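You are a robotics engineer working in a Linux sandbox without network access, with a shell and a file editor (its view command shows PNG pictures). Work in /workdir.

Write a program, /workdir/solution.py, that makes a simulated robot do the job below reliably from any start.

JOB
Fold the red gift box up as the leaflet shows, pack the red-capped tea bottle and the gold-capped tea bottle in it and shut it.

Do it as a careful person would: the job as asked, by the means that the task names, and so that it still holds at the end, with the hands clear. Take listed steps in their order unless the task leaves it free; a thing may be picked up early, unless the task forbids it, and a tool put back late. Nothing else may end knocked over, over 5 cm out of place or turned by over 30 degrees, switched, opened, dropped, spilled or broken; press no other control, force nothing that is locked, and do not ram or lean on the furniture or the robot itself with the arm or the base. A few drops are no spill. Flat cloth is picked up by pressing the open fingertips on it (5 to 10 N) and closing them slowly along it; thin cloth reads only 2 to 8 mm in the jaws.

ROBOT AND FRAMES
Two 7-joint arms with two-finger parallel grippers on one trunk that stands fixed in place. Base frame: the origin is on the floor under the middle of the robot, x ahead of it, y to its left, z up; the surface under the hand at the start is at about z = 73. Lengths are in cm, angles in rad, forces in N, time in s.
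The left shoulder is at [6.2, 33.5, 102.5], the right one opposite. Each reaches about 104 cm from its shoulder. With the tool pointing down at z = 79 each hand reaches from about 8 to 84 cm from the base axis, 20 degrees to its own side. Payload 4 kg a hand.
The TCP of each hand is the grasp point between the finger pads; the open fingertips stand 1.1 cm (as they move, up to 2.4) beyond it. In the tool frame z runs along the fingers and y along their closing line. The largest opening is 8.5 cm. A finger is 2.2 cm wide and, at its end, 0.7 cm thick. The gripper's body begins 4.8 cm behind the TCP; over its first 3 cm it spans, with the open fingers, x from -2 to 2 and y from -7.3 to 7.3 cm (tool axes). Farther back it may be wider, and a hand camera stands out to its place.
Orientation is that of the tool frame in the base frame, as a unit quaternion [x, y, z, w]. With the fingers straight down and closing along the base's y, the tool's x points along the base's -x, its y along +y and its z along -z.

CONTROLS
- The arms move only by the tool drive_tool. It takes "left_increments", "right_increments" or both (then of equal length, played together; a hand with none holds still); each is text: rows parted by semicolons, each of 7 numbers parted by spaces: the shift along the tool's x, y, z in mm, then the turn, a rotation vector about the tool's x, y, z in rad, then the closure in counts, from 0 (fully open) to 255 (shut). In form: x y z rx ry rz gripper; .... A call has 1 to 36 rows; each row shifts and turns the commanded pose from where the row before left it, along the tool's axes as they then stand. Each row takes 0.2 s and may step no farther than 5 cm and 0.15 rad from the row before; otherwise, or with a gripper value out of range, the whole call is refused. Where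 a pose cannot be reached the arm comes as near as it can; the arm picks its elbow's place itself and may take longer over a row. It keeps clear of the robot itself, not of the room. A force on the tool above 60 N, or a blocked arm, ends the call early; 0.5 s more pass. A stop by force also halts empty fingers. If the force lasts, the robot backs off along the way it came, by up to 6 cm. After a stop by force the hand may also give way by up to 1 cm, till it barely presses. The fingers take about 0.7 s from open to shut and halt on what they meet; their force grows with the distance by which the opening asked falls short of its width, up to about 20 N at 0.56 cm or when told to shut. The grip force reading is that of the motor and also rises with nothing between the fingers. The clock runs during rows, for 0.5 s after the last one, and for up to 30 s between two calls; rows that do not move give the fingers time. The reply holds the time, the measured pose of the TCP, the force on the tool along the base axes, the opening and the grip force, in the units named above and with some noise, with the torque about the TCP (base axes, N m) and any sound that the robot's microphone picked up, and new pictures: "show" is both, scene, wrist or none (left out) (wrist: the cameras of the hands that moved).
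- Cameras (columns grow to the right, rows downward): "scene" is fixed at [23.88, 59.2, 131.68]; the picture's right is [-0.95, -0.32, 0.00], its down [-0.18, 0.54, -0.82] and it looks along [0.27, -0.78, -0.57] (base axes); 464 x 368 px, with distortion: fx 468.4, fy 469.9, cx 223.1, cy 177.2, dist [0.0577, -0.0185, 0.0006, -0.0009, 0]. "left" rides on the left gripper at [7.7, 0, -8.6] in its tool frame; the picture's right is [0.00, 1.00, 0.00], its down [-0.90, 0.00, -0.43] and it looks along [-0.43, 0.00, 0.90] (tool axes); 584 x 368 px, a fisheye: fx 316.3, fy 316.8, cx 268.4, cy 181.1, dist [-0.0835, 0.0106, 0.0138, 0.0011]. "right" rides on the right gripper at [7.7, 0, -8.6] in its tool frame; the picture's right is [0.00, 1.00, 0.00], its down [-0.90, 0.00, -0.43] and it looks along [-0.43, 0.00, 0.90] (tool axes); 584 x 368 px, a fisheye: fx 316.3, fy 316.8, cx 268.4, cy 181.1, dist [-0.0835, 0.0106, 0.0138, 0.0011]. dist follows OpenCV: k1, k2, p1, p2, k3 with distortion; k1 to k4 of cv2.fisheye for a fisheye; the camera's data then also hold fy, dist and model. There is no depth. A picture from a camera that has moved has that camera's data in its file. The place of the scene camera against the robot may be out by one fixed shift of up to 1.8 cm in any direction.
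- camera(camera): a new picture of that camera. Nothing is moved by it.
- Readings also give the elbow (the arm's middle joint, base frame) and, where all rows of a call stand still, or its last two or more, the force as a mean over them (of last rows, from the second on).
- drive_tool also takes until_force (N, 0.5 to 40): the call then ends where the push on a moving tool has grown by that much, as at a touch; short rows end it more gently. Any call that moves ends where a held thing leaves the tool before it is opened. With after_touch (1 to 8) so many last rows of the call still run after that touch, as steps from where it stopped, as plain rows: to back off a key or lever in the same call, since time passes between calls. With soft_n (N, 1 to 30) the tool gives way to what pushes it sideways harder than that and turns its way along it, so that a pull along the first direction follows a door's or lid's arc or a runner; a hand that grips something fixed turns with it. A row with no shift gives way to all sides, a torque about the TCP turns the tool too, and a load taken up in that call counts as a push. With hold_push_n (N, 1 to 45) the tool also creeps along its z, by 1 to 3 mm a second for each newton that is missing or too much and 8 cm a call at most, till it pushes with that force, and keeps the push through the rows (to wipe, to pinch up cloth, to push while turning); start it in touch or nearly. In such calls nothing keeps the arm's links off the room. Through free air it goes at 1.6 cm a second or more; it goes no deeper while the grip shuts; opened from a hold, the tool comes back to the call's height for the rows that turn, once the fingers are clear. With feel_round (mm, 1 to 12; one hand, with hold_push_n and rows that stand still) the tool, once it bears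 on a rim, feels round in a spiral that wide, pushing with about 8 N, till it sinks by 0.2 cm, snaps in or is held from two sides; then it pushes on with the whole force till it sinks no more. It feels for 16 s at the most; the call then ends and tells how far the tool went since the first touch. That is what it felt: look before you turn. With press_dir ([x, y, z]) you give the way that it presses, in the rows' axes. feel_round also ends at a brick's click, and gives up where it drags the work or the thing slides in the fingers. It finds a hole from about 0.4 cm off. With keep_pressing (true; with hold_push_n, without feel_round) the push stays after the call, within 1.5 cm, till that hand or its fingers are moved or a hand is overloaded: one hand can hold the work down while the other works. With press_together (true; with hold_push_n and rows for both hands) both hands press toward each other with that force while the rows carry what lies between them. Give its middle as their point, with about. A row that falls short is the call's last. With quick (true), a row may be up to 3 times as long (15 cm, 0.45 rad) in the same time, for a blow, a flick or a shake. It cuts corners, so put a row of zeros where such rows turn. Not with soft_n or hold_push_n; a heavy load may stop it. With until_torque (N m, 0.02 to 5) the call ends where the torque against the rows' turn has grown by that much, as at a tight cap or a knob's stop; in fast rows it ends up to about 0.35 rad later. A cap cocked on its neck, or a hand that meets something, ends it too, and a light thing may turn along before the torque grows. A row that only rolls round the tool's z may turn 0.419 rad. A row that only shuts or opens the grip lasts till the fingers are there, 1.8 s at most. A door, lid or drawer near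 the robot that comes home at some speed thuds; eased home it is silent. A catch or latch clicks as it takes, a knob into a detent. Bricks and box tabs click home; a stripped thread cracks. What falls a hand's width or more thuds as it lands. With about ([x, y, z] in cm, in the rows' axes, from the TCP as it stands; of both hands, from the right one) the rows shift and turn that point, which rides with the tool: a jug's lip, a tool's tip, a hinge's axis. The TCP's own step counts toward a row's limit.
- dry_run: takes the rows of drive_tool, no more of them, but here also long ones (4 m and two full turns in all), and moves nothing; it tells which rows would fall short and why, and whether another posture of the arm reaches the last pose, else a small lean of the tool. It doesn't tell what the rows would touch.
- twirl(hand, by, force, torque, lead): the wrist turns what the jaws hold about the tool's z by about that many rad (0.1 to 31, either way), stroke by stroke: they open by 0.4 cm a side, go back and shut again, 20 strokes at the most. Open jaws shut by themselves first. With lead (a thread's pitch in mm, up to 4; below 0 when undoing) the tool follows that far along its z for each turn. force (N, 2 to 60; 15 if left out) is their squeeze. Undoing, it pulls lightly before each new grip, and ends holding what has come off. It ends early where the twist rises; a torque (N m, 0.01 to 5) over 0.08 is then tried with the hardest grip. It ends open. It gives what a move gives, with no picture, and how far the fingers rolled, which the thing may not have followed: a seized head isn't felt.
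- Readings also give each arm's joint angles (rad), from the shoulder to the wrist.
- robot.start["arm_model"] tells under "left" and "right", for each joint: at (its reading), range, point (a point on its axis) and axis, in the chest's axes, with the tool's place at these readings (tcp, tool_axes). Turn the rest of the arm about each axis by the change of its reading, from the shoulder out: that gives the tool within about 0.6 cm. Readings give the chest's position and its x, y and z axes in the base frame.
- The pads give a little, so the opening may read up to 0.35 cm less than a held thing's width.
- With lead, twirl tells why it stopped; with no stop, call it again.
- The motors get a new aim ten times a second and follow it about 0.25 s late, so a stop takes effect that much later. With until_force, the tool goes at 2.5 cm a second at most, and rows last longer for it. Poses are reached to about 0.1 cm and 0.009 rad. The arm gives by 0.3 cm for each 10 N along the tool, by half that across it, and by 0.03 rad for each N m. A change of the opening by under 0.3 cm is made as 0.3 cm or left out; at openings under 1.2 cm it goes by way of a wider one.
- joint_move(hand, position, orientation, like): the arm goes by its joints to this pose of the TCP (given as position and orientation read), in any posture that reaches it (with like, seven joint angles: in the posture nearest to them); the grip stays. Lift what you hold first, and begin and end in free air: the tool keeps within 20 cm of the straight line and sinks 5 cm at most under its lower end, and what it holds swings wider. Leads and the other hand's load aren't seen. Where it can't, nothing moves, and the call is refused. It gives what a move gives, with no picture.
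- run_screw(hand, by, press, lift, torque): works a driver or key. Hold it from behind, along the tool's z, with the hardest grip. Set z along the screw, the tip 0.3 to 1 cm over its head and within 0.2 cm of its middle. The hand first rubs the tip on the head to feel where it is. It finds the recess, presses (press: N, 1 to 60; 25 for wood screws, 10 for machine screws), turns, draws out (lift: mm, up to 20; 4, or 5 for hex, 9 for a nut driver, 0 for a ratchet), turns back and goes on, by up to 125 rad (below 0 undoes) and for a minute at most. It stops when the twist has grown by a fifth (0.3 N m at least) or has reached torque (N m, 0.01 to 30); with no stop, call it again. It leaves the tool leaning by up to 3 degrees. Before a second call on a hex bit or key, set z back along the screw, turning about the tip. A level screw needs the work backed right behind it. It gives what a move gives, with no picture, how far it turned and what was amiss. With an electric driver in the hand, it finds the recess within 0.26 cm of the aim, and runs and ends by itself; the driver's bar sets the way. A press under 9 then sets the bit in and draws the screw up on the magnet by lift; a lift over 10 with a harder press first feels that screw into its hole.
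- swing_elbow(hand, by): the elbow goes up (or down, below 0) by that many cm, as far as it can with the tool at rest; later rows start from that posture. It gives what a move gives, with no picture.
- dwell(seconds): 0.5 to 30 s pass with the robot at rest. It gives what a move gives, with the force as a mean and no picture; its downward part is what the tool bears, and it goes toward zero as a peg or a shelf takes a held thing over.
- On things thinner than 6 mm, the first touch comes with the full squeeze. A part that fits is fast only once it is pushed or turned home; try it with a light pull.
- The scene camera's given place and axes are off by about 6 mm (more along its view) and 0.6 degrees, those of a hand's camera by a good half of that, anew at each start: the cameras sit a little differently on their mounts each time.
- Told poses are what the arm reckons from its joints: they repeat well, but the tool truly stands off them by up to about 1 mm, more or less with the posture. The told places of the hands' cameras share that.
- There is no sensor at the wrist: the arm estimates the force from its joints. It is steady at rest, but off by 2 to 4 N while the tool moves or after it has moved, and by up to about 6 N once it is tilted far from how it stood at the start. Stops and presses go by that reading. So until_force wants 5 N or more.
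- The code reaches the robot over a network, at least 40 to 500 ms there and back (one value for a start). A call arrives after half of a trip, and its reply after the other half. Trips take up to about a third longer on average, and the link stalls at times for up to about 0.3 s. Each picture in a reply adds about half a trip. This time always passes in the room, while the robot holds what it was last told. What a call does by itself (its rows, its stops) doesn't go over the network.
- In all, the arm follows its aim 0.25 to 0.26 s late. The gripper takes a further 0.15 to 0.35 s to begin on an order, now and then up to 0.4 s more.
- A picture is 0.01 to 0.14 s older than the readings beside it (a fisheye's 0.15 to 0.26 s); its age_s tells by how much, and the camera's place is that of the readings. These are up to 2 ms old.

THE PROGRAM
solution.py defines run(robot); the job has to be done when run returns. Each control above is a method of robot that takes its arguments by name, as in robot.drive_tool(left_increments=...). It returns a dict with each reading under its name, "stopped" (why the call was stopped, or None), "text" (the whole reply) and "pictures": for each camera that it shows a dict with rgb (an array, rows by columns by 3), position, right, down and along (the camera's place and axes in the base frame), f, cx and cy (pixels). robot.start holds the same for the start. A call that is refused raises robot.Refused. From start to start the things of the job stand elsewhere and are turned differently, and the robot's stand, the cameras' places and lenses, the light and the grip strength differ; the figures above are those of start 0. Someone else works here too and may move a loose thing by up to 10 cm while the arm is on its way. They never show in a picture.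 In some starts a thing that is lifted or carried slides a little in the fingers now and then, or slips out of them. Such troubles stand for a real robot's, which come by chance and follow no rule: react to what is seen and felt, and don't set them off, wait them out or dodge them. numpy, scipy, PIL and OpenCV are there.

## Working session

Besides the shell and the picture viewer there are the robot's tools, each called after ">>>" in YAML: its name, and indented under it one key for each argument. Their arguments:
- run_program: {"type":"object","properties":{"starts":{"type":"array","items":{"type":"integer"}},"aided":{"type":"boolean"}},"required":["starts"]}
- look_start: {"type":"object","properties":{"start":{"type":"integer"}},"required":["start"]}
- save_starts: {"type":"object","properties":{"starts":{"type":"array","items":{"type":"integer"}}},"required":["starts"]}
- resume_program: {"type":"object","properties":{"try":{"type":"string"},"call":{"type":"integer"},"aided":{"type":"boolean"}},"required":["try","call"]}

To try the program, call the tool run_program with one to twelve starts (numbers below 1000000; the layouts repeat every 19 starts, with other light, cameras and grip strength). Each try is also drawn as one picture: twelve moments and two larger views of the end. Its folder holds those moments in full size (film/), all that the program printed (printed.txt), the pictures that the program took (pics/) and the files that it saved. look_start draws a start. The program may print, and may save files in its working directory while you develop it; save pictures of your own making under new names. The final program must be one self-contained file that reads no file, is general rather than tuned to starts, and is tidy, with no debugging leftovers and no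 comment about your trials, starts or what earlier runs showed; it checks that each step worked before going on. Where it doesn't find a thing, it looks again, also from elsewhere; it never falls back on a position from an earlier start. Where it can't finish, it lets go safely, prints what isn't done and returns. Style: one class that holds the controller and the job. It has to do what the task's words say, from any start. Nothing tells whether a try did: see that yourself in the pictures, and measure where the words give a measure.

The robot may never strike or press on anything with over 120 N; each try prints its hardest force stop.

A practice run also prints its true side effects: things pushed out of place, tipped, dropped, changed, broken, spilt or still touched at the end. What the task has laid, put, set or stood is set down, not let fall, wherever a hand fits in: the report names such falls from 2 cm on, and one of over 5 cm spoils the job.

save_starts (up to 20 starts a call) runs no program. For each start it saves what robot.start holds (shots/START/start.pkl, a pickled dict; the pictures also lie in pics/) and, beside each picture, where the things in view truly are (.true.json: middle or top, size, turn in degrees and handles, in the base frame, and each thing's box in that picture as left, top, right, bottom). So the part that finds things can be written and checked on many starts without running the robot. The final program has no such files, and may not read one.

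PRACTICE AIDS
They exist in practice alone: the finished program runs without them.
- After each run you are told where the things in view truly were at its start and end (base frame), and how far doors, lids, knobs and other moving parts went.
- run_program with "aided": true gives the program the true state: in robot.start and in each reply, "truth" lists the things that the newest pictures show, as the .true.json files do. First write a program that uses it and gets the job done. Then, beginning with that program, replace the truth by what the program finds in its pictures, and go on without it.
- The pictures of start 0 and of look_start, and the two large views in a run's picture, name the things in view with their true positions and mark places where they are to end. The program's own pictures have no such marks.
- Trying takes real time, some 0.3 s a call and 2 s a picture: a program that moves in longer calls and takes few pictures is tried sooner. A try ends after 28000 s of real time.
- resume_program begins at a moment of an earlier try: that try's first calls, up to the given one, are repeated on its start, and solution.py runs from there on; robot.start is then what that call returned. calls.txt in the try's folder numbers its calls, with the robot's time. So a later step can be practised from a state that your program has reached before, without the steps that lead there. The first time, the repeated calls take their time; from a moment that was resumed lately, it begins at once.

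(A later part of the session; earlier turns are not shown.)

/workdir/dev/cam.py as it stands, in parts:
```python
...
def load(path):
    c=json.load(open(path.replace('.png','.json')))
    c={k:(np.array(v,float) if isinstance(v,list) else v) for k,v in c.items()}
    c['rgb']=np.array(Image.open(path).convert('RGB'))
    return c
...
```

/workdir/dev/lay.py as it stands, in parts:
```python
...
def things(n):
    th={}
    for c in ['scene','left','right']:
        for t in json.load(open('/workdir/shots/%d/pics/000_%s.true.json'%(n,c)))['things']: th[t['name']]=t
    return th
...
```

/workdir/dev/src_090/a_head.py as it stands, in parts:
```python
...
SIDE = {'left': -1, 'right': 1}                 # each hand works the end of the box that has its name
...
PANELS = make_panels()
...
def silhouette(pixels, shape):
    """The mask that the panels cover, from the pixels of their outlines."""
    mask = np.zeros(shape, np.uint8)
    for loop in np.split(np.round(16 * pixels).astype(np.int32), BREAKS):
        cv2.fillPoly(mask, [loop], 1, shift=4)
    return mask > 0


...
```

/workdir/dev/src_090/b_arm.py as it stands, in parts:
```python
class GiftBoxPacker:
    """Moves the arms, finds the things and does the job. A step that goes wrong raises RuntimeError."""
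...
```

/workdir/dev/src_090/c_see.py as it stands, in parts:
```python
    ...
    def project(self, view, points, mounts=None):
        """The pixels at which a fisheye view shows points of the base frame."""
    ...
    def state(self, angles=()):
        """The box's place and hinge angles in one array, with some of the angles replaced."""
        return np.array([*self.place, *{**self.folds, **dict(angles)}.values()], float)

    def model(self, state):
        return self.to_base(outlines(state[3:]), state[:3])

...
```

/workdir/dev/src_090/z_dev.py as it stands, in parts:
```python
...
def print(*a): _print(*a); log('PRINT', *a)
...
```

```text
truly, at the start (base frame, cm): red gift box middle [40.5, -5.6, 73.1], turned -78.0 degrees; red-capped tea bottle middle [35.8, 27.6, 80.3], turned 14.0 degrees; red gift box inside top [40.9, -5.5, 73.3], turned -78.0 degrees; gold-capped tea bottle middle [52.8, -43.7, 80.3], turned 90.0 degrees; gold bottle cap middle [52.8, -43.7, 87.2], turned 90.0 degrees; red bottle cap middle [35.8, 27.6, 87.2], turned 14.0 degrees; red gift box left back ear middle [47.7, 8.5, 73.1], turned to 0.0 degrees (shut 90.0, open 0.0); red gift box left lid wing middle [57.9, 9.3, 73.1], turned to 0.0 degrees (shut 90.0, open 0.0); red gift box right inner wall middle [44.7, -25.5, 73.1], turned to 0.0 degrees (shut 90.0, open 0.0); red gift box left wall top middle [37.1, 10.7, 73.1], turned to 0.0 degrees (shut 90.0, open 0.0); red gift box left inner wall middle [36.4, 14.3, 73.1], turned to 0.0 degrees (shut 90.0, open 0.0); red gift box left outer wall middle [37.9, 7.1, 73.1], turned to 0.0 degrees (shut 90.0, open 0.0); red gift box right wall top middle [43.9, -22.0, 73.1], turned to 0.0 degrees (shut 90.0, open 0.0); red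 gift box lid middle [60.1, -1.6, 73.1], turned to -0.0 degrees (shut 90.0, open 0.0); red gift box right back ear middle [52.8, -15.7, 73.1], turned to 0.0 degrees (shut 90.0, open 0.0); red gift box back wall middle [50.4, -3.6, 73.1], turned to -0.0 degrees (shut 90.0, open 0.0)
truly, at the end (base frame, cm): red gift box left wall top middle [51.2, 9.1, 79.8], turned to 92.8 degrees (shut 90.0, open 0.0); red gift box right wall top middle [50.5, -9.5, 79.9], turned to 88.9 degrees (shut 90.0, open 0.0); red gift box left lid wing middle [51.2, 8.3, 77.1], turned to 89.1 degrees (shut 90.0, open 0.0); red gift box left outer wall middle [51.2, 9.4, 76.5], turned to 89.6 degrees (shut 90.0, open 0.0); red gift box left inner wall middle [51.2, 8.7, 76.5], turned to 86.5 degrees (shut 90.0, open 0.0); red gift box right lid wing middle [50.5, -8.7, 77.1], turned to 89.1 degrees (shut 90.0, open 0.0); red gift box right outer wall middle [50.4, -9.8, 76.5], turned to 89.6 degrees (shut 90.0, open 0.0); red gift box right inner wall middle [50.5, -9.1, 76.6], turned to 90.5 degrees (shut 90.0, open 0.0); red gift box lid middle [50.9, -0.2, 79.6], turned to 90.9 degrees (shut 90.0, open 0.0); red gift box front wall middle [44.1, 0.1, 76.5], turned to 89.2 degrees (shut 90.0, open 0.0); red gift box back wall middle [57.5, -0.5, 76.5], turned to 91.1 degrees (shut 90.0, open 0.0); gift box leaflet middle [84.3, -6.4, 86.3], turned -89.0 degrees
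truly, parts that move: red gift box left back ear turns from 90 (shut) to 0 (open) degrees: 0 at the start, -0.4 to 150.8 on the way, 89.6 at the end; red gift box left lid wing turns from 90 (shut) to 0 (open) degrees: 0 at the start, 0 to 141.3 on the way, 89.1 at the end; red gift box right inner wall turns from 90 (shut) to 0 (open) degrees: 0 at the start, 0 to 154.7 on the way, 90.5 at the end; red gift box left wall top turns from 90 (shut) to 0 (open) degrees: 0 at the start, 0 to 92.9 on the way, 92.8 at the end; red gift box left inner wall turns from 90 (shut) to 0 (open) degrees: 0 at the start, 0 to 154.7 on the way, 86.5 at the end; red gift box left outer wall turns from 90 (shut) to 0 (open) degrees: 0 at the start, 0 to 90.5 on the way, 89.6 at the end; red gift box right wall top turns from 90 (shut) to 0 (open) degrees: 0 at the start, 0 to 90.5 on the way, 88.9 at the end; red gift box lid turns from 90 (shut) to 0 (open) degrees: -0 at the start, -107.4 to 90.9 on the way, 90.9 at the end
The box is folded up, packed with both bottles and shut.

start 1005: the program ran to its end; ended at 1196 s after 478 calls; force stops 0; side effects: none; picture: runs/091_start1005/film.png
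truly, at the start (base frame, cm): red gift box middle [42.8, -6.0, 73.1], turned -62.0 degrees; red-capped tea bottle middle [42.8, 32.6, 80.3], turned -109.0 degrees; red gift box inside top [43.2, -5.8, 73.3], turned -62.0 degrees; gold-capped tea bottle middle [54.8, -36.3, 80.3], turned 125.0 degrees; gold bottle cap middle [54.8, -36.3, 87.2], turned 125.0 degrees; red bottle cap middle [42.8, 32.6, 87.2], turned -109.0 degrees; red gift box right inner wall middle [52.4, -23.9, 73.1], turned to 0.0 degrees (shut 90.0, open 0.0); red gift box right wall top middle [50.7, -20.7, 73.1], turned to 0.0 degrees (shut 90.0, open 0.0); red gift box right front ear middle [39.9, -21.5, 73.1], turned to -0.0 degrees (shut 90.0, open 0.0); red gift box right outer wall middle [49.0, -17.5, 73.1], turned to 0.0 degrees (shut 90.0, open 0.0); red gift box left lid wing middle [55.3, 13.2, 73.1], turned to 0.0 degrees (shut 90.0, open 0.0); red gift box left back ear middle [45.7, 9.5, 73.1], turned to 0.0 degrees (shut 90.0, open 0.0); red gift box right back ear middle [57.4, -12.2, 73.1], turned to 0.0 degrees (shut 90.0, open 0.0); red gift box left inner wall middle [33.2, 11.9, 73.1], turned to 0.0 degrees (shut 90.0, open 0.0); red gift box left wall top middle [34.9, 8.7, 73.1], turned to 0.0 degrees (shut 90.0, open 0.0); red gift box front wall middle [34.0, -10.7, 73.1], turned to 0.0 degrees (shut 90.0, open 0.0)
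truly, at the end (base frame, cm): red gift box left wall top middle [51.8, 9.1, 79.8], turned to 92.8 degrees (shut 90.0, open 0.0); red gift box right wall top middle [50.5, -9.5, 79.9], turned to 88.4 degrees (shut 90.0, open 0.0); red gift box left lid wing middle [51.7, 8.3, 77.1], turned to 89.1 degrees (shut 90.0, open 0.0); red gift box left outer wall middle [51.8, 9.5, 76.5], turned to 89.6 degrees (shut 90.0, open 0.0); red gift box left inner wall middle [51.8, 8.7, 76.5], turned to 86.5 degrees (shut 90.0, open 0.0); red gift box right lid wing middle [50.5, -8.7, 77.1], turned to 89.1 degrees (shut 90.0, open 0.0); red gift box right outer wall middle [50.5, -9.8, 76.5], turned to 89.6 degrees (shut 90.0, open 0.0); red gift box right inner wall middle [50.5, -9.1, 76.6], turned to 91.0 degrees (shut 90.0, open 0.0); red gift box lid middle [51.2, -0.2, 79.6], turned to 90.9 degrees (shut 90.0, open 0.0); red gift box front wall middle [44.4, 0.3, 76.5], turned to 89.3 degrees (shut 90.0, open 0.0); red gift box back wall middle [57.8, -0.6, 76.5], turned to 91.1 degrees (shut 90.0, open 0.0)
truly, parts that move: red gift box right inner wall turns from 90 (shut) to 0 (open) degrees: 0 at the start, 0 to 154.7 on the way, 91 at the end; red gift box right wall top turns from 90 (shut) to 0 (open) degrees: 0 at the start, 0 to 89.9 on the way, 88.4 at the end; red gift box right front ear turns from 90 (shut) to 0 (open) degrees: -0 at the start, -0 to 148 on the way, 89.6 at the end; red gift box right outer wall turns from 90 (shut) to 0 (open) degrees: 0 at the start, 0 to 90.5 on the way, 89.6 at the end; red gift box left lid wing turns from 90 (shut) to 0 (open) degrees: 0 at the start, 0 to 144 on the way, 89.1 at the end; red gift box left back ear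 turns from 90 (shut) to 0 (open) degrees: 0 at the start, -0.3 to 152.1 on the way, 89.6 at the end; red gift box right back ear turns from 90 (shut) to 0 (open) degrees: 0 at the start, -0.4 to 146.4 on the way, 89.6 at the end; red gift box left inner wall turns from 90 (shut) to 0 (open) degrees: 0 at the start, 0 to 154.8 on the way, 86.5 at the end
The box is folded up, packed with both bottles and shut.

start 1006: the program ran to its end; ended at 1107 s after 464 calls; force stops 0; side effects: none; picture: runs/091_start1006/film.png
truly, at the start (base frame, cm): red gift box middle [43.7, 0.7, 73.1], turned -102.0 degrees; red-capped tea bottle middle [46.2, 36.7, 80.3], turned 89.0 degrees; red gift box inside top [44.1, 0.7, 73.3], turned -102.0 degrees; gold-capped tea bottle middle [38.7, -36.0, 80.3], turned 55.0 degrees; gold bottle cap middle [38.7, -36.0, 87.2], turned 55.0 degrees; red gift box right back ear middle [50.9, -13.3, 73.1], turned to 0.0 degrees (shut 90.0, open 0.0); red gift box right inner wall middle [39.6, -19.2, 73.1], turned to 0.0 degrees (shut 90.0, open 0.0); red gift box right wall top middle [40.3, -15.6, 73.1], turned to 0.0 degrees (shut 90.0, open 0.0); red gift box right lid wing middle [61.1, -14.1, 73.1], turned to 0.0 degrees (shut 90.0, open 0.0); red gift box right outer wall middle [41.1, -12.0, 73.1], turned to 0.0 degrees (shut 90.0, open 0.0); red bottle cap middle [46.2, 36.7, 87.2], turned 89.0 degrees; red gift box back wall middle [53.6, -1.3, 73.1], turned to -0.0 degrees (shut 90.0, open 0.0); red gift box lid middle [63.2, -3.3, 73.1], turned to 0.0 degrees (shut 90.0, open 0.0); red gift box right front ear middle [31.5, -9.3, 73.1], turned to -0.0 degrees (shut 90.0, open 0.0); red gift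 box left outer wall middle [46.3, 13.5, 73.1], turned to 0.0 degrees (shut 90.0, open 0.0); red gift box left wall top middle [47.1, 17.1, 73.1], turned to 0.0 degrees (shut 90.0, open 0.0)
truly, at the end (base frame, cm): red gift box left wall top middle [51.6, 8.8, 79.8], turned to 93.0 degrees (shut 90.0, open 0.0); red gift box right wall top middle [50.5, -9.8, 79.9], turned to 89.3 degrees (shut 90.0, open 0.0); red gift box left lid wing middle [51.6, 8.0, 77.1], turned to 89.1 degrees (shut 90.0, open 0.0); red gift box left outer wall middle [51.6, 9.1, 76.5], turned to 89.6 degrees (shut 90.0, open 0.0); red gift box left inner wall middle [51.6, 8.4, 76.5], turned to 86.4 degrees (shut 90.0, open 0.0); red gift box right lid wing middle [50.6, -9.0, 77.1], turned to 89.1 degrees (shut 90.0, open 0.0); red gift box right outer wall middle [50.5, -10.1, 76.5], turned to 89.6 degrees (shut 90.0, open 0.0); red gift box right inner wall middle [50.6, -9.4, 76.6], turned to 90.1 degrees (shut 90.0, open 0.0); red gift box lid middle [51.1, -0.5, 79.6], turned to 90.9 degrees (shut 90.0, open 0.0); red gift box front wall middle [44.3, -0.1, 76.5], turned to 89.2 degrees (shut 90.0, open 0.0); red gift box back wall middle [57.7, -0.9, 76.5], turned to 91.1 degrees (shut 90.0, open 0.0); gift box leaflet middle [88.9, -12.0, 86.3], turned -92.0 degrees
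truly, parts that move: red gift box right back ear turns from 90 (shut) to 0 (open) degrees: 0 at the start, -0.3 to 147.3 on the way, 89.6 at the end; red gift box right inner wall turns from 90 (shut) to 0 (open) degrees: 0 at the start, 0 to 154.6 on the way, 90.1 at the end; red gift box right wall top turns from 90 (shut) to 0 (open) degrees: 0 at the start, 0 to 91 on the way, 89.3 at the end; red gift box right lid wing turns from 90 (shut) to 0 (open) degrees: 0 at the start, -3.1 to 146.9 on the way, 89.1 at the end; red gift box right outer wall turns from 90 (shut) to 0 (open) degrees: 0 at the start, 0 to 90.5 on the way, 89.6 at the end; red gift box back wall turns from 90 (shut) to 0 (open) degrees: -0 at the start, -0 to 134.3 on the way, 91.1 at the end; red gift box lid turns from 90 (shut) to 0 (open) degrees: 0 at the start, -108.7 to 90.9 on the way, 90.9 at the end; red gift box right front ear turns from 90 (shut) to 0 (open) degrees: -0 at the start, -0 to 148.2 on the way, 89.6 at the end
The box is folded up, packed with both bottles and shut.

start 1007: the program ran to its end; ended at 1178 s after 489 calls; force stops 0; side effects: none; picture: runs/091_start1007/film.png
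truly, at the start (base frame, cm): red gift box middle [31.9, -11.8, 73.1], turned -88.0 degrees; red-capped tea bottle middle [47.5, 17.4, 80.3], turned -165.0 degrees; red gift box inside top [32.3, -11.8, 73.3], turned -88.0 degrees; gold-capped tea bottle middle [58.3, -36.5, 80.3], turned 162.0 degrees; red bottle cap middle [47.5, 17.4, 87.2], turned -165.0 degrees; gold bottle cap middle [58.3, -36.5, 87.2], turned 162.0 degrees; red gift box left lid wing middle [51.6, 0.0, 73.1], turned to 0.0 degrees (shut 90.0, open 0.0); red gift box left back ear middle [41.4, 0.9, 73.1], turned to 0.0 degrees (shut 90.0, open 0.0); red gift box right back ear middle [42.3, -23.7, 73.1], turned to 0.0 degrees (shut 90.0, open 0.0); red gift box right lid wing middle [52.4, -22.1, 73.1], turned to 0.0 degrees (shut 90.0, open 0.0); red gift box left inner wall middle [31.1, 8.5, 73.1], turned to 0.0 degrees (shut 90.0, open 0.0); red gift box right inner wall middle [32.7, -32.1, 73.1], turned to 0.0 degrees (shut 90.0, open 0.0); red gift box lid middle [51.8, -11.1, 73.1], turned to -0.0 degrees (shut 90.0, open 0.0); red gift box left wall top middle [31.3, 4.9, 73.1], turned to 0.0 degrees (shut 90.0, open 0.0); red gift box tuck flap middle [61.4, -10.7, 73.1], turned to -0.0 degrees (shut 90.0, open 0.0); red gift box right wall top middle [32.5, -28.5, 73.1], turned to 0.0 degrees (shut 90.0, open 0.0)
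truly, at the end (base frame, cm): red gift box left wall top middle [51.4, 8.9, 79.8], turned to 92.9 degrees (shut 90.0, open 0.0); red gift box right wall top middle [49.8, -9.7, 79.9], turned to 86.7 degrees (shut 90.0, open 0.0); red gift box left lid wing middle [51.3, 8.1, 77.1], turned to 89.1 degrees (shut 90.0, open 0.0); red gift box left outer wall middle [51.4, 9.2, 76.5], turned to 89.6 degrees (shut 90.0, open 0.0); red gift box left inner wall middle [51.4, 8.5, 76.5], turned to 86.5 degrees (shut 90.0, open 0.0); red gift box right lid wing middle [49.9, -8.9, 77.1], turned to 89.1 degrees (shut 90.0, open 0.0); red gift box right outer wall middle [49.8, -10.0, 76.5], turned to 89.6 degrees (shut 90.0, open 0.0); red gift box right inner wall middle [49.8, -9.3, 76.6], turned to 92.6 degrees (shut 90.0, open 0.0); red gift box lid middle [50.6, -0.4, 79.6], turned to 90.9 degrees (shut 90.0, open 0.0); red gift box front wall middle [43.9, 0.2, 76.5], turned to 89.3 degrees (shut 90.0, open 0.0); red gift box back wall middle [57.2, -1.0, 76.5], turned to 91.1 degrees (shut 90.0, open 0.0); gift box leaflet middle [78.9, -8.3, 86.3], turned -88.0 degrees
truly, parts that move: red gift box left lid wing turns from 90 (shut) to 0 (open) degrees: 0 at the start, 0 to 142.4 on the way, 89.1 at the end; red gift box left back ear turns from 90 (shut) to 0 (open) degrees: 0 at the start, -0.3 to 150.7 on the way, 89.6 at the end; red gift box right back ear turns from 90 (shut) to 0 (open) degrees: 0 at the start, -0.3 to 146.8 on the way, 89.6 at the end; red gift box right lid wing turns from 90 (shut) to 0 (open) degrees: 0 at the start, -2.6 to 146 on the way, 89.1 at the end; red gift box left inner wall turns from 90 (shut) to 0 (open) degrees: 0 at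 the start, 0 to 153.4 on the way, 86.5 at the end; red gift box right inner wall turns from 90 (shut) to 0 (open) degrees: 0 at the start, 0 to 154.7 on the way, 92.6 at the end; red gift box lid turns from 90 (shut) to 0 (open) degrees: -0 at the start, -107.8 to 90.9 on the way, 90.9 at the end; red gift box left wall top turns from 90 (shut) to 0 (open) degrees: 0 at the start, 0 to 93 on the way, 92.9 at the end
The box is folded up, packed with both bottles and shut.

start 1008: the program ran to its end; ended at 1224 s after 468 calls; force stops 0; side effects: none; picture: runs/091_start1008/film.png
truly, at the start (base frame, cm): red gift box middle [48.9, 3.2, 73.1], turned -178.0 degrees; red-capped tea bottle middle [57.6, 35.8, 80.3], turned 145.0 degrees; red gift box inside top [48.9, 2.8, 73.3], turned -178.0 degrees; gold-capped tea bottle middle [52.3, -40.4, 80.3], turned 162.0 degrees; gold bottle cap middle [52.3, -40.4, 87.2], turned 162.0 degrees; red gift box lid middle [49.6, -16.7, 73.1], turned to 0.0 degrees (shut 90.0, open 0.0); red gift box left lid wing middle [60.6, -16.5, 73.1], turned to 0.0 degrees (shut 90.0, open 0.0); red gift box tuck flap middle [49.9, -26.3, 73.1], turned to -0.0 degrees (shut 90.0, open 0.0); red gift box back wall middle [49.2, -6.9, 73.1], turned to -0.0 degrees (shut 90.0, open 0.0); red gift box right lid wing middle [38.6, -17.2, 73.1], turned to 0.0 degrees (shut 90.0, open 0.0); red bottle cap middle [57.6, 35.8, 87.2], turned 145.0 degrees; red gift box left back ear middle [61.5, -6.3, 73.1], turned to 0.0 degrees (shut 90.0, open 0.0); red gift box front wall middle [48.6, 13.2, 73.1], turned to 0.0 degrees (shut 90.0, open 0.0); red gift box right back ear middle [36.9, -7.1, 73.1], turned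 to 0.0 degrees (shut 90.0, open 0.0); red gift box right front ear middle [36.3, 12.7, 73.1], turned to -0.0 degrees (shut 90.0, open 0.0); red gift box right outer wall middle [35.9, 2.8, 73.1], turned to 0.0 degrees (shut 90.0, open 0.0)
truly, at the end (base frame, cm): red gift box left wall top middle [51.0, 9.2, 79.9], turned to 87.6 degrees (shut 90.0, open 0.0); red gift box right wall top middle [50.6, -9.4, 79.8], turned to 91.8 degrees (shut 90.0, open 0.0); red gift box left lid wing middle [51.0, 8.4, 77.1], turned to 89.1 degrees (shut 90.0, open 0.0); red gift box left outer wall middle [51.0, 9.5, 76.5], turned to 89.6 degrees (shut 90.0, open 0.0); red gift box left inner wall middle [51.0, 8.8, 76.6], turned to 91.7 degrees (shut 90.0, open 0.0); red gift box right lid wing middle [50.6, -8.7, 77.1], turned to 89.1 degrees (shut 90.0, open 0.0); red gift box right outer wall middle [50.6, -9.8, 76.5], turned to 89.6 degrees (shut 90.0, open 0.0); red gift box right inner wall middle [50.6, -9.1, 76.5], turned to 87.6 degrees (shut 90.0, open 0.0); red gift box lid middle [50.8, -0.1, 79.6], turned to 90.9 degrees (shut 90.0, open 0.0); red gift box front wall middle [44.1, 0.0, 76.5], turned to 89.2 degrees (shut 90.0, open 0.0); red gift box back wall middle [57.4, -0.3, 76.5], turned to 91.1 degrees (shut 90.0, open 0.0); gift box leaflet middle [84.1, 0.0, 86.3], turned -90.0 degrees
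truly, parts that move: red gift box lid turns from 90 (shut) to 0 (open) degrees: 0 at the start, -108.6 to 90.9 on the way, 90.9 at the end; red gift box left lid wing turns from 90 (shut) to 0 (open) degrees: 0 at the start, 0 to 145.2 on the way, 89.1 at the end; red gift box tuck flap turns from 90 (shut) to 0 (open) degrees: -0 at the start, -0 to 142.9 on the way, 88.7 at the end; red gift box back wall turns from 90 (shut) to 0 (open) degrees: -0 at the start, -0.1 to 134.8 on the way, 91.1 at the end; red gift box right lid wing turns from 90 (shut) to 0 (open) degrees: 0 at the start, -3.2 to 147.8 on the way, 89.1 at the end; red gift box left back ear turns from 90 (shut) to 0 (open) degrees: 0 at the start, -0.8 to 150.5 on the way, 89.6 at the end; red gift box front wall turns from 90 (shut) to 0 (open) degrees: 0 at the start, 0 to 136.6 on the way, 89.2 at the end; red gift box right back ear turns from 90 (shut) to 0 (open) degrees: 0 at the start, -0.8 to 148.3 on the way, 89.6 at the end
The box is folded up, packed with both bottles and shut.

start 1009: the program ran to its end; ended at 1352 s after 502 calls; force stops 0; side effects: none; picture: runs/091_start1009/film.png
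truly, at the start (base frame, cm): red gift box middle [46.3, 5.5, 73.1], turned -88.0 degrees; red-capped tea bottle middle [64.8, 30.3, 80.3], turned 122.0 degrees; red gift box inside top [46.7, 5.5, 73.3], turned -88.0 degrees; gold-capped tea bottle middle [43.6, -25.8, 80.3], turned -37.0 degrees; gold bottle cap middle [43.6, -25.8, 87.2], turned -37.0 degrees; red tasting sign middle [42.0, 67.0, 77.4], turned -90.0 degrees; tap button middle [36.5, 68.7, 74.8], turned -90.0 degrees; tap collar middle [36.8, 75.0, 74.5], turned -90.0 degrees; red gift box right inner wall middle [46.9, -14.9, 73.1], turned to 0.0 degrees (shut 90.0, open 0.0); red gift box right wall top middle [46.8, -11.2, 73.1], turned to 0.0 degrees (shut 90.0, open 0.0); drying board middle [39.0, 75.5, 74.2], turned -90.0 degrees; red gift box right outer wall middle [46.6, -7.5, 73.1], turned to 0.0 degrees (shut 90.0, open 0.0); ice tube middle [51.0, 66.5, 76.3], turned -90.0 degrees; red gift box right back ear middle [56.5, -6.6, 73.1], turned to 0.0 degrees (shut 90.0, open 0.0); tap plunger middle [36.8, 86.5, 76.7], turned -90.0 degrees; red gift box right front ear middle [36.7, -7.1, 73.1], turned to -0.0 degrees (shut 90.0, open 0.0)
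truly, at the end (base frame, cm): red gift box left wall top middle [51.9, 19.2, 79.9], turned to 88.6 degrees (shut 90.0, open 0.0); red gift box right wall top middle [47.6, 1.1, 79.8], turned to 91.2 degrees (shut 90.0, open 0.0); red gift box left lid wing middle [51.7, 18.4, 77.1], turned to 89.1 degrees (shut 90.0, open 0.0); red gift box left outer wall middle [52.0, 19.5, 76.5], turned to 89.6 degrees (shut 90.0, open 0.0); red gift box left inner wall middle [51.8, 18.8, 76.6], turned to 90.8 degrees (shut 90.0, open 0.0); red gift box lid middle [49.8, 10.1, 79.6], turned to 90.9 degrees (shut 90.0, open 0.0); red gift box right lid wing middle [47.8, 1.8, 77.1], turned to 89.1 degrees (shut 90.0, open 0.0); red gift box right outer wall middle [47.5, 0.7, 76.5], turned to 89.6 degrees (shut 90.0, open 0.0); red gift box right inner wall middle [47.7, 1.4, 76.5], turned to 88.2 degrees (shut 90.0, open 0.0); red gift box front wall middle [43.2, 11.7, 76.5], turned to 89.2 degrees (shut 90.0, open 0.0); red gift box tuck flap middle [43.5, 11.6, 76.4], turned to 88.8 degrees (shut 90.0, open 0.0); red gift box back wall middle [56.2, 8.6, 76.5], turned to 91.1 degrees (shut 90.0, open 0.0)
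truly, parts that move: red gift box right inner wall turns from 90 (shut) to 0 (open) degrees: 0 at the start, 0 to 154.6 on the way, 88.2 at the end; red gift box right wall top turns from 90 (shut) to 0 (open) degrees: 0 at the start, 0 to 93.1 on the way, 91.2 at the end; red gift box right outer wall turns from 90 (shut) to 0 (open) degrees: 0 at the start, -0.1 to 90.5 on the way, 89.6 at the end; red gift box right back ear turns from 90 (shut) to 0 (open) degrees: 0 at the start, -0.2 to 145.9 on the way, 89.6 at the end; red gift box right front ear turns from 90 (shut) to 0 (open) degrees: -0 at the start, -0 to 148.4 on the way, 89.6 at the end; red gift box left outer wall turns from 90 (shut) to 0 (open) degrees: 0 at the start, 0 to 90.5 on the way, 89.6 at the end; red gift box left wall top turns from 90 (shut) to 0 (open) degrees: 0 at the start, -0.7 to 89.8 on the way, 88.6 at the end; red gift box left front ear turns from 90 (shut) to 0 (open) degrees: -0 at the start, -0 to 150.9 on the way, 89.6 at the end
While trying to lock the left end: the inner wall is stuck between the fingers.
While trying to lock the left end: a pose was out of reach.
While trying to pack the gold-capped bottle: a pose was out of reach.
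The box is folded up, packed with both bottles and shut.

start 1010: the program ran to its end; ended at 1325 s after 491 calls; force stops 0; side effects: none; picture: runs/091_start1010/film.png
truly, at the start (base frame, cm): red gift box middle [44.4, 3.2, 73.1], turned -121.0 degrees; red-capped tea bottle middle [58.1, 43.1, 80.3], turned -9.0 degrees; red gift box inside top [44.8, 2.9, 73.3], turned -121.0 degrees; gold-capped tea bottle middle [65.6, -23.6, 80.3], turned -139.0 degrees; red bottle cap middle [58.1, 43.1, 87.2], turned -9.0 degrees; yellow lane tag middle [50.5, -67.7, 75.7], turned -90.0 degrees; tag rack middle [50.5, -76.5, 73.9], turned -90.0 degrees; red gift box left inner wall middle [55.0, 20.5, 73.1], turned to 0.0 degrees (shut 90.0, open 0.0); red gift box left wall top middle [53.1, 17.4, 73.1], turned to 0.0 degrees (shut 90.0, open 0.0); red gift box left front ear middle [42.4, 18.8, 73.1], turned to -0.0 degrees (shut 90.0, open 0.0); red gift box left outer wall middle [51.2, 14.3, 73.1], turned to 0.0 degrees (shut 90.0, open 0.0); red gift box left back ear middle [59.3, 8.5, 73.1], turned to 0.0 degrees (shut 90.0, open 0.0); ice tube middle [51.0, 66.5, 76.3], turned -90.0 degrees; red tasting sign middle [42.0, 67.0, 77.4], turned -90.0 degrees; ice tube cap middle [59.5, 66.5, 73.8], turned -90.0 degrees; red gift box front wall middle [35.9, 8.4, 73.1], turned to 0.0 degrees (shut 90.0, open 0.0)
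truly, at the end (base frame, cm): red gift box left wall top middle [51.4, 9.5, 79.9], turned to 88.8 degrees (shut 90.0, open 0.0); red gift box right wall top middle [50.8, -9.1, 79.9], turned to 87.8 degrees (shut 90.0, open 0.0); red gift box left lid wing middle [51.3, 8.7, 77.1], turned to 89.1 degrees (shut 90.0, open 0.0); red gift box left outer wall middle [51.4, 9.8, 76.5], turned to 89.6 degrees (shut 90.0, open 0.0); red gift box left inner wall middle [51.4, 9.1, 76.6], turned to 90.6 degrees (shut 90.0, open 0.0); red gift box right lid wing middle [50.8, -8.4, 77.1], turned to 89.1 degrees (shut 90.0, open 0.0); red gift box right outer wall middle [50.8, -9.5, 76.5], turned to 89.6 degrees (shut 90.0, open 0.0); red gift box right inner wall middle [50.8, -8.8, 76.6], turned to 91.6 degrees (shut 90.0, open 0.0); red gift box lid middle [51.1, 0.2, 79.6], turned to 90.9 degrees (shut 90.0, open 0.0); red gift box front wall middle [44.3, 0.4, 76.5], turned to 89.2 degrees (shut 90.0, open 0.0); red gift box back wall middle [57.7, 0.0, 76.5], turned to 91.1 degrees (shut 90.0, open 0.0)
truly, parts that move: red gift box left inner wall turns from 90 (shut) to 0 (open) degrees: 0 at the start, 0 to 154.7 on the way, 90.6 at the end; red gift box left wall top turns from 90 (shut) to 0 (open) degrees: 0 at the start, 0 to 89.8 on the way, 88.8 at the end; red gift box left front ear turns from 90 (shut) to 0 (open) degrees: -0 at the start, -1.8 to 150.4 on the way, 89.6 at the end; red gift box left outer wall turns from 90 (shut) to 0 (open) degrees: 0 at the start, 0 to 90.5 on the way, 89.6 at the end; red gift box left back ear turns from 90 (shut) to 0 (open) degrees: 0 at the start, -0.4 to 150.4 on the way, 89.6 at the end; red gift box front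 wall turns from 90 (shut) to 0 (open) degrees: 0 at the start, 0 to 135.3 on the way, 89.2 at the end; red gift box back wall turns from 90 (shut) to 0 (open) degrees: -0 at the start, -0 to 134.5 on the way, 91.1 at the end; red gift box right front ear turns from 90 (shut) to 0 (open) degrees: -0 at the start, -1.8 to 149 on the way, 89.6 at the end
While trying to pack the red-capped bottle: stopped in row 4 (left hand): the held thing left the tool; the commanded pose is now the measured one.
The box is folded up, packed with both bottles and shut.

start 1011: the program ran to its end; ended at 1197 s after 461 calls; force stops 0; side effects: none; picture: runs/091_start1011/film.png
truly, at the start (base frame, cm): red gift box middle [49.6, -1.2, 73.1], turned -45.0 degrees; red-capped tea bottle middle [39.3, 37.4, 80.3], turned 105.0 degrees; red gift box inside top [49.8, -0.9, 73.3], turned -45.0 degrees; gold-capped tea bottle middle [48.9, -31.0, 80.3], turned -44.0 degrees; red bottle cap middle [39.3, 37.4, 87.2], turned 105.0 degrees; red gift box left lid wing middle [56.0, 20.8, 73.1], turned to 0.0 degrees (shut 90.0, open 0.0); red gift box left back ear middle [47.9, 14.5, 73.1], turned to 0.0 degrees (shut 90.0, open 0.0); gold bottle cap middle [48.9, -31.0, 87.2], turned -44.0 degrees; red gift box lid middle [63.7, 12.9, 73.1], turned to 0.0 degrees (shut 90.0, open 0.0); red gift box back wall middle [56.7, 5.9, 73.1], turned to -0.0 degrees (shut 90.0, open 0.0); red gift box left outer wall middle [40.4, 8.0, 73.1], turned to 0.0 degrees (shut 90.0, open 0.0); red gift box left wall top middle [37.8, 10.6, 73.1], turned to 0.0 degrees (shut 90.0, open 0.0); red gift box left inner wall middle [35.2, 13.2, 73.1], turned to 0.0 degrees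 (shut 90.0, open 0.0); red gift box tuck flap middle [70.5, 19.6, 73.1], turned to -0.0 degrees (shut 90.0, open 0.0); red gift box front wall middle [42.4, -8.3, 73.1], turned to 0.0 degrees (shut 90.0, open 0.0); red gift box right front ear middle [51.2, -16.9, 73.1], turned to -0.0 degrees (shut 90.0, open 0.0)
truly, at the end (base frame, cm): red gift box left wall top middle [51.8, 8.9, 79.9], turned to 87.3 degrees (shut 90.0, open 0.0); red gift box right wall top middle [51.0, -9.7, 79.9], turned to 87.9 degrees (shut 90.0, open 0.0); red gift box left lid wing middle [51.8, 8.2, 77.1], turned to 89.1 degrees (shut 90.0, open 0.0); red gift box left outer wall middle [51.8, 9.3, 76.5], turned to 89.6 degrees (shut 90.0, open 0.0); red gift box left inner wall middle [51.8, 8.6, 76.6], turned to 92.1 degrees (shut 90.0, open 0.0); red gift box right lid wing middle [51.0, -8.9, 77.1], turned to 89.1 degrees (shut 90.0, open 0.0); red gift box right outer wall middle [50.9, -10.0, 76.5], turned to 89.6 degrees (shut 90.0, open 0.0); red gift box right inner wall middle [51.0, -9.3, 76.6], turned to 91.5 degrees (shut 90.0, open 0.0); red gift box lid middle [51.4, -0.4, 79.6], turned to 90.9 degrees (shut 90.0, open 0.0); red gift box front wall middle [44.7, -0.1, 76.5], turned to 89.2 degrees (shut 90.0, open 0.0); red gift box back wall middle [58.0, -0.7, 76.5], turned to 91.1 degrees (shut 90.0, open 0.0)
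truly, parts that move: red gift box left lid wing turns from 90 (shut) to 0 (open) degrees: 0 at the start, 0 to 148.3 on the way, 89.1 at the end; red gift box left back ear turns from 90 (shut) to 0 (open) degrees: 0 at the start, 0 to 150.1 on the way, 89.6 at the end; red gift box lid turns from 90 (shut) to 0 (open) degrees: 0 at the start, -107.5 to 90.9 on the way, 90.9 at the end; red gift box back wall turns from 90 (shut) to 0 (open) degrees: -0 at the start, -0 to 134.1 on the way, 91.1 at the end; red gift box left outer wall turns from 90 (shut) to 0 (open) degrees: 0 at the start, 0 to 90.5 on the way, 89.6 at the end; red gift box left wall top turns from 90 (shut) to 0 (open) degrees: 0 at the start, 0 to 88.7 on the way, 87.3 at the end; red gift box left inner wall turns from 90 (shut) to 0 (open) degrees: 0 at the start, 0 to 154.6 on the way, 92.1 at the end; red gift box tuck flap turns from 90 (shut) to 0 (open) degrees: -0 at the start, -0.4 to 141.3 on the way, 88.7 at the end
The box is folded up, packed with both bottles and shut.

start 1012: the program ran to its end; ended at 1259 s after 490 calls; force stops 0; side effects: none; picture: runs/091_start1012/film.png
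truly, at the start (base frame, cm): red gift box middle [44.6, -0.3, 73.1], turned -62.0 degrees; red-capped tea bottle middle [37.5, 29.9, 80.3], turned -120.0 degrees; red gift box inside top [45.0, -0.1, 73.3], turned -62.0 degrees; gold-capped tea bottle middle [44.8, -33.6, 80.3], turned 114.0 degrees; gold bottle cap middle [44.8, -33.6, 87.2], turned 114.0 degrees; red bottle cap middle [37.5, 29.9, 87.2], turned -120.0 degrees; red gift box right inner wall middle [54.3, -18.2, 73.1], turned to 0.0 degrees (shut 90.0, open 0.0); red gift box right wall top middle [52.5, -15.0, 73.1], turned to 0.0 degrees (shut 90.0, open 0.0); red gift box right front ear middle [41.7, -15.9, 73.1], turned to -0.0 degrees (shut 90.0, open 0.0); red gift box right outer wall middle [50.8, -11.8, 73.1], turned to 0.0 degrees (shut 90.0, open 0.0); red gift box left back ear middle [47.5, 15.2, 73.1], turned to 0.0 degrees (shut 90.0, open 0.0); red gift box left outer wall middle [38.4, 11.1, 73.1], turned to 0.0 degrees (shut 90.0, open 0.0); red gift box left wall top middle [36.7, 14.4, 73.1], turned to 0.0 degrees (shut 90.0, open 0.0); red gift box right back ear middle [59.2, -6.4, 73.1], turned to 0.0 degrees (shut 90.0, open 0.0); red gift box left inner wall middle [35.0, 17.6, 73.1], turned to 0.0 degrees (shut 90.0, open 0.0); red gift box back wall middle [53.5, 4.5, 73.1], turned to -0.0 degrees (shut 90.0, open 0.0)
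truly, at the end (base frame, cm): red gift box left wall top middle [50.5, 9.1, 79.8], turned to 92.8 degrees (shut 90.0, open 0.0); red gift box right wall top middle [49.9, -9.5, 79.9], turned to 88.9 degrees (shut 90.0, open 0.0); red gift box left lid wing middle [50.5, 8.4, 77.1], turned to 89.1 degrees (shut 90.0, open 0.0); red gift box left outer wall middle [50.6, 9.5, 76.5], turned to 89.6 degrees (shut 90.0, open 0.0); red gift box left inner wall middle [50.5, 8.8, 76.5], turned to 86.5 degrees (shut 90.0, open 0.0); red gift box right lid wing middle [50.0, -8.7, 77.1], turned to 89.1 degrees (shut 90.0, open 0.0); red gift box right outer wall middle [49.9, -9.8, 76.5], turned to 89.6 degrees (shut 90.0, open 0.0); red gift box right inner wall middle [50.0, -9.1, 76.6], turned to 90.5 degrees (shut 90.0, open 0.0); red gift box lid middle [50.3, -0.2, 79.6], turned to 90.9 degrees (shut 90.0, open 0.0); red gift box front wall middle [43.5, 0.0, 76.5], turned to 89.2 degrees (shut 90.0, open 0.0); red gift box back wall middle [56.9, -0.4, 76.5], turned to 91.1 degrees (shut 90.0, open 0.0)
truly, parts that move: red gift box right inner wall turns from 90 (shut) to 0 (open) degrees: 0 at the start, 0 to 154.6 on the way, 90.5 at the end; red gift box right wall top turns from 90 (shut) to 0 (open) degrees: 0 at the start, -0.6 to 90.4 on the way, 88.9 at the end; red gift box right front ear turns from 90 (shut) to 0 (open) degrees: -0 at the start, -0.7 to 150.7 on the way, 89.6 at the end; red gift box right outer wall turns from 90 (shut) to 0 (open) degrees: 0 at the start, 0 to 90.5 on the way, 89.6 at the end; red gift box left back ear turns from 90 (shut) to 0 (open) degrees: 0 at the start, -0.4 to 152.1 on the way, 89.6 at the end; red gift box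 left outer wall turns from 90 (shut) to 0 (open) degrees: 0 at the start, 0 to 90.5 on the way, 89.6 at the end; red gift box left wall top turns from 90 (shut) to 0 (open) degrees: 0 at the start, 0 to 92.9 on the way, 92.8 at the end; red gift box right back ear turns from 90 (shut) to 0 (open) degrees: 0 at the start, -0.4 to 145.3 on the way, 89.6 at the end
While trying to lock the right end: the inner wall is stuck between the fingers.
The box is folded up, packed with both bottles and shut.
```

```bash
cd /workdir; ls runs/091_start1003/pics | tr '\n' ' '; python3 - <<'E'
import glob,cv2,numpy as np
fs=[f for f in sorted(glob.glob('runs/091_start1003/pics/*.png')) if 'scene' not in f]
ims=[]
for f in fs[2:6]:
    im=cv2.imread(f); b,g,r=cv2.split(cv2.GaussianBlur(im.astype(np.float32),(0,0),.7)+1)
    card=(np.maximum(g,b)<.56*r)&(r>35)
    ims.append(np.vstack([im,np.dstack([card*255]*3).astype(np.uint8)]))
cv2.imwrite('/tmp/a.png',cv2.resize(np.hstack(ims),None,fx=.6,fy=.6,interpolation=cv2.INTER_AREA))
E
```

```text
000_left.json 000_left.png 000_right.json 000_right.png 000_scene.json 000_scene.png 009_left.json 009_left.png 009_right.json 009_right.png 031_left.json 031_left.png 031_right.json 031_right.png 032_left.json 032_left.png 032_right.json 032_right.png 033_left.json 033_left.png 033_right.json 033_right.png 035_left.json 035_left.png 035_right.json 035_right.png 036_left.json 036_left.png 036_right.json 036_right.png 037_left.json 037_left.png 037_right.json 037_right.png 038_left.json 038_left.png 038_right.json 038_right.png 039_left.json 039_left.png 039_right.json 039_right.png 041_left.json 041_left.png 041_right.json 041_right.png 042_left.json 042_left.png 042_right.json 042_right.png 043_left.json 043_left.png 043_right.json 043_right.png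 044_left.json 044_left.png 044_right.json 044_right.png 045_left.json 045_left.png 045_right.json 045_right.png 052_left.json 052_left.png 052_right.json 052_right.png 059_left.json 059_left.png 059_right.json 059_right.png 
```

View /tmp/a.png

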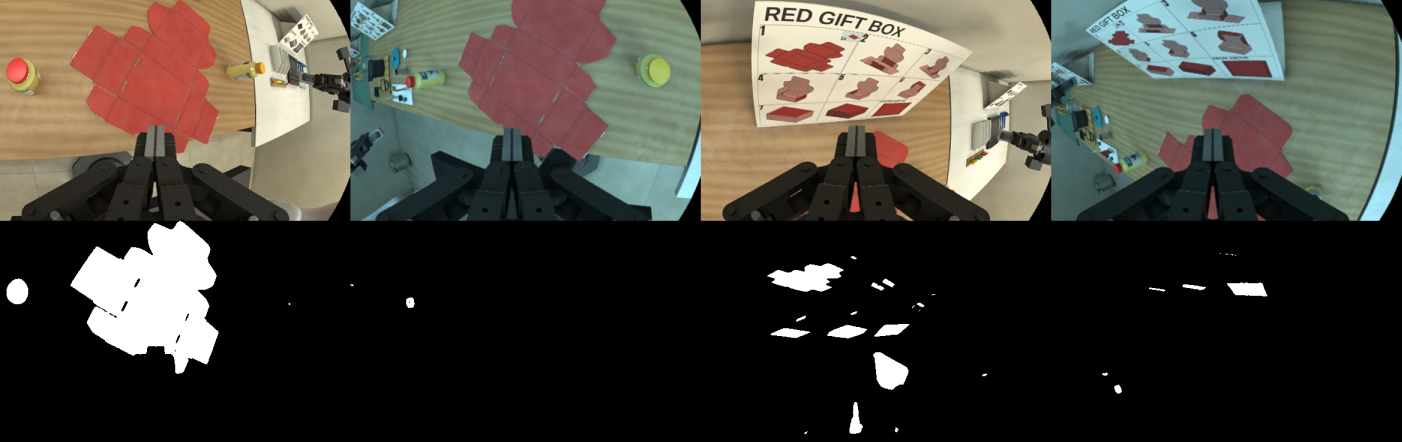

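```bash
cd /workdir && ls shots | wc -l; cat > dev/cast.py <<'E'
import glob,cv2,json,numpy as np,sys,os,pickle
sys.path.insert(0,'/workdir/dev')
exec(''.join(open(f).read() for f in sorted(glob.glob('/workdir/src/[a-f]_*.py'))))
from lay import things
def job():
    j=GiftBoxPacker.__new__(GiftBoxPacker); j.mounts={h:np.zeros(6) for h in SIDE}; j.folds=dict.fromkeys(PANELS,0.); j.bottles={}; return j
def stats(n,pic,hand):
    j=job(); b=things(n%19)['red gift box']; j.place=np.array([*b['centre'][:2],b['yaw']])
    v=SimpleNamespace(hand=hand,lens=pic,position=np.array(pic['position'],float),axes=np.array([pic[a] for a in('right','down','along')],float))
    im=np.asarray(pic['rgb'],np.float32)+1; m=silhouette(j.project(v,j.model(j.state())),im.shape[:2]).astype(np.uint8)
    ok=np.zeros_like(m); ok[:170]=1
    inner=cv2.erode(m,np.ones((9,9)))*ok>0; ring=(cv2.dilate(m,np.ones((61,61)))-cv2.dilate(m,np.ones((13,13))))*ok>0
    if inner.sum()<200: return None
    return np.median(im[inner],0),np.median(im[ring],0)
if __name__=='__main__':
    R=[]
    for d in glob.glob('/workdir/shots/*'):
        n=int(d.split('/')[-1]); st=pickle.load(open(d+'/start.pkl','rb'))
        for h in SIDE:
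            s=stats(n,st['pictures'][h],h)
            if s: R.append((n,h,*s))
    for d in glob.glob('/workdir/runs/09[01]*'):
        n=int(d.split('start')[-1])
        for h in SIDE:
            f=sorted(glob.glob(d+'/pics/*_%s.png'%h))[1]; p=json.load(open(f[:-3]+'json')); p['rgb']=cv2.imread(f)[...,::-1]
            R.append((n,h,*stats(n,p,h)))
    A=np.array([[n,h=='right',*np.log([c[1]/c[0],c[2]/c[0],t[1]/t[0],t[2]/t[0]]),c[0],t[0]] for n,h,c,t in R])
    A=np.column_stack([A,A[:,2]-A[:,4],A[:,3]-A[:,5]])
    np.set_printoptions(precision=2,suppress=True,linewidth=160); print(len(A),'n hand card(g/r b/r) table(g/r b/r) cardR tableR dG dB')
    print(np.percentile(A,[0,2,10,50,90,98,100],axis=0)[:,2:])
    o=A[:,4].argsort(); print(A[o[:3]]); print(A[o[-6:]]); print(A[A[:,8].argsort()[-4:]])
E
python3 dev/cast.py
```

```text
19
85 n hand card(g/r b/r) table(g/r b/r) cardR tableR dG dB
[[ -1.    -1.22  -0.34  -0.81 131.    98.    -0.78  -0.7 ]
 [ -0.96  -1.2   -0.3   -0.75 144.44 126.48  -0.69  -0.5 ]
 [ -0.94  -1.14  -0.28  -0.69 154.4  139.4   -0.67  -0.48]
 [ -0.89  -1.04  -0.24  -0.6  173.   159.    -0.66  -0.44]
 [ -0.85  -0.96  -0.19  -0.52 203.   188.6   -0.64  -0.4 ]
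 [ -0.82  -0.92  -0.15  -0.45 217.28 200.64  -0.64  -0.38]
 [ -0.51  -0.46   0.15  -0.03 228.   211.    -0.63  -0.38]]
[[1008.      0.     -1.     -1.22   -0.34   -0.81  163.    149.     -0.66   -0.41]
 [   1.      1.     -0.96   -1.14   -0.3    -0.68  206.    191.     -0.66   -0.46]
 [1001.      0.     -0.93   -1.1    -0.3    -0.72  198.    180.     -0.64   -0.38]]
[[1011.      0.     -0.85   -0.95   -0.18   -0.53  155.    143.     -0.67   -0.42]
 [   3.      1.     -0.85   -0.95   -0.17   -0.49  148.    132.     -0.68   -0.47]
 [   3.      1.     -0.82   -0.92   -0.17   -0.49  191.    181.     -0.65   -0.43]
 [  13.      1.     -0.94   -1.12   -0.15   -0.43  166.     98.     -0.78   -0.7 ]
 [1010.      1.     -0.81   -0.91   -0.14   -0.46  166.    157.     -0.66   -0.45]
 [1003.      1.     -0.51   -0.46    0.15   -0.03  131.    119.     -0.65   -0.42]]
[[1001.      0.     -0.93   -1.1    -0.3    -0.72  198.    180.     -0.64   -0.38]
 [   5.      0.     -0.89   -1.07   -0.25   -0.68  192.    175.     -0.64   -0.39]
 [1005.      1.     -0.88   -1.02   -0.24   -0.59  228.    211.     -0.64   -0.43]
 [1012.      0.     -0.87   -1.06   -0.24   -0.68  203.    188.     -0.63   -0.38]]
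```

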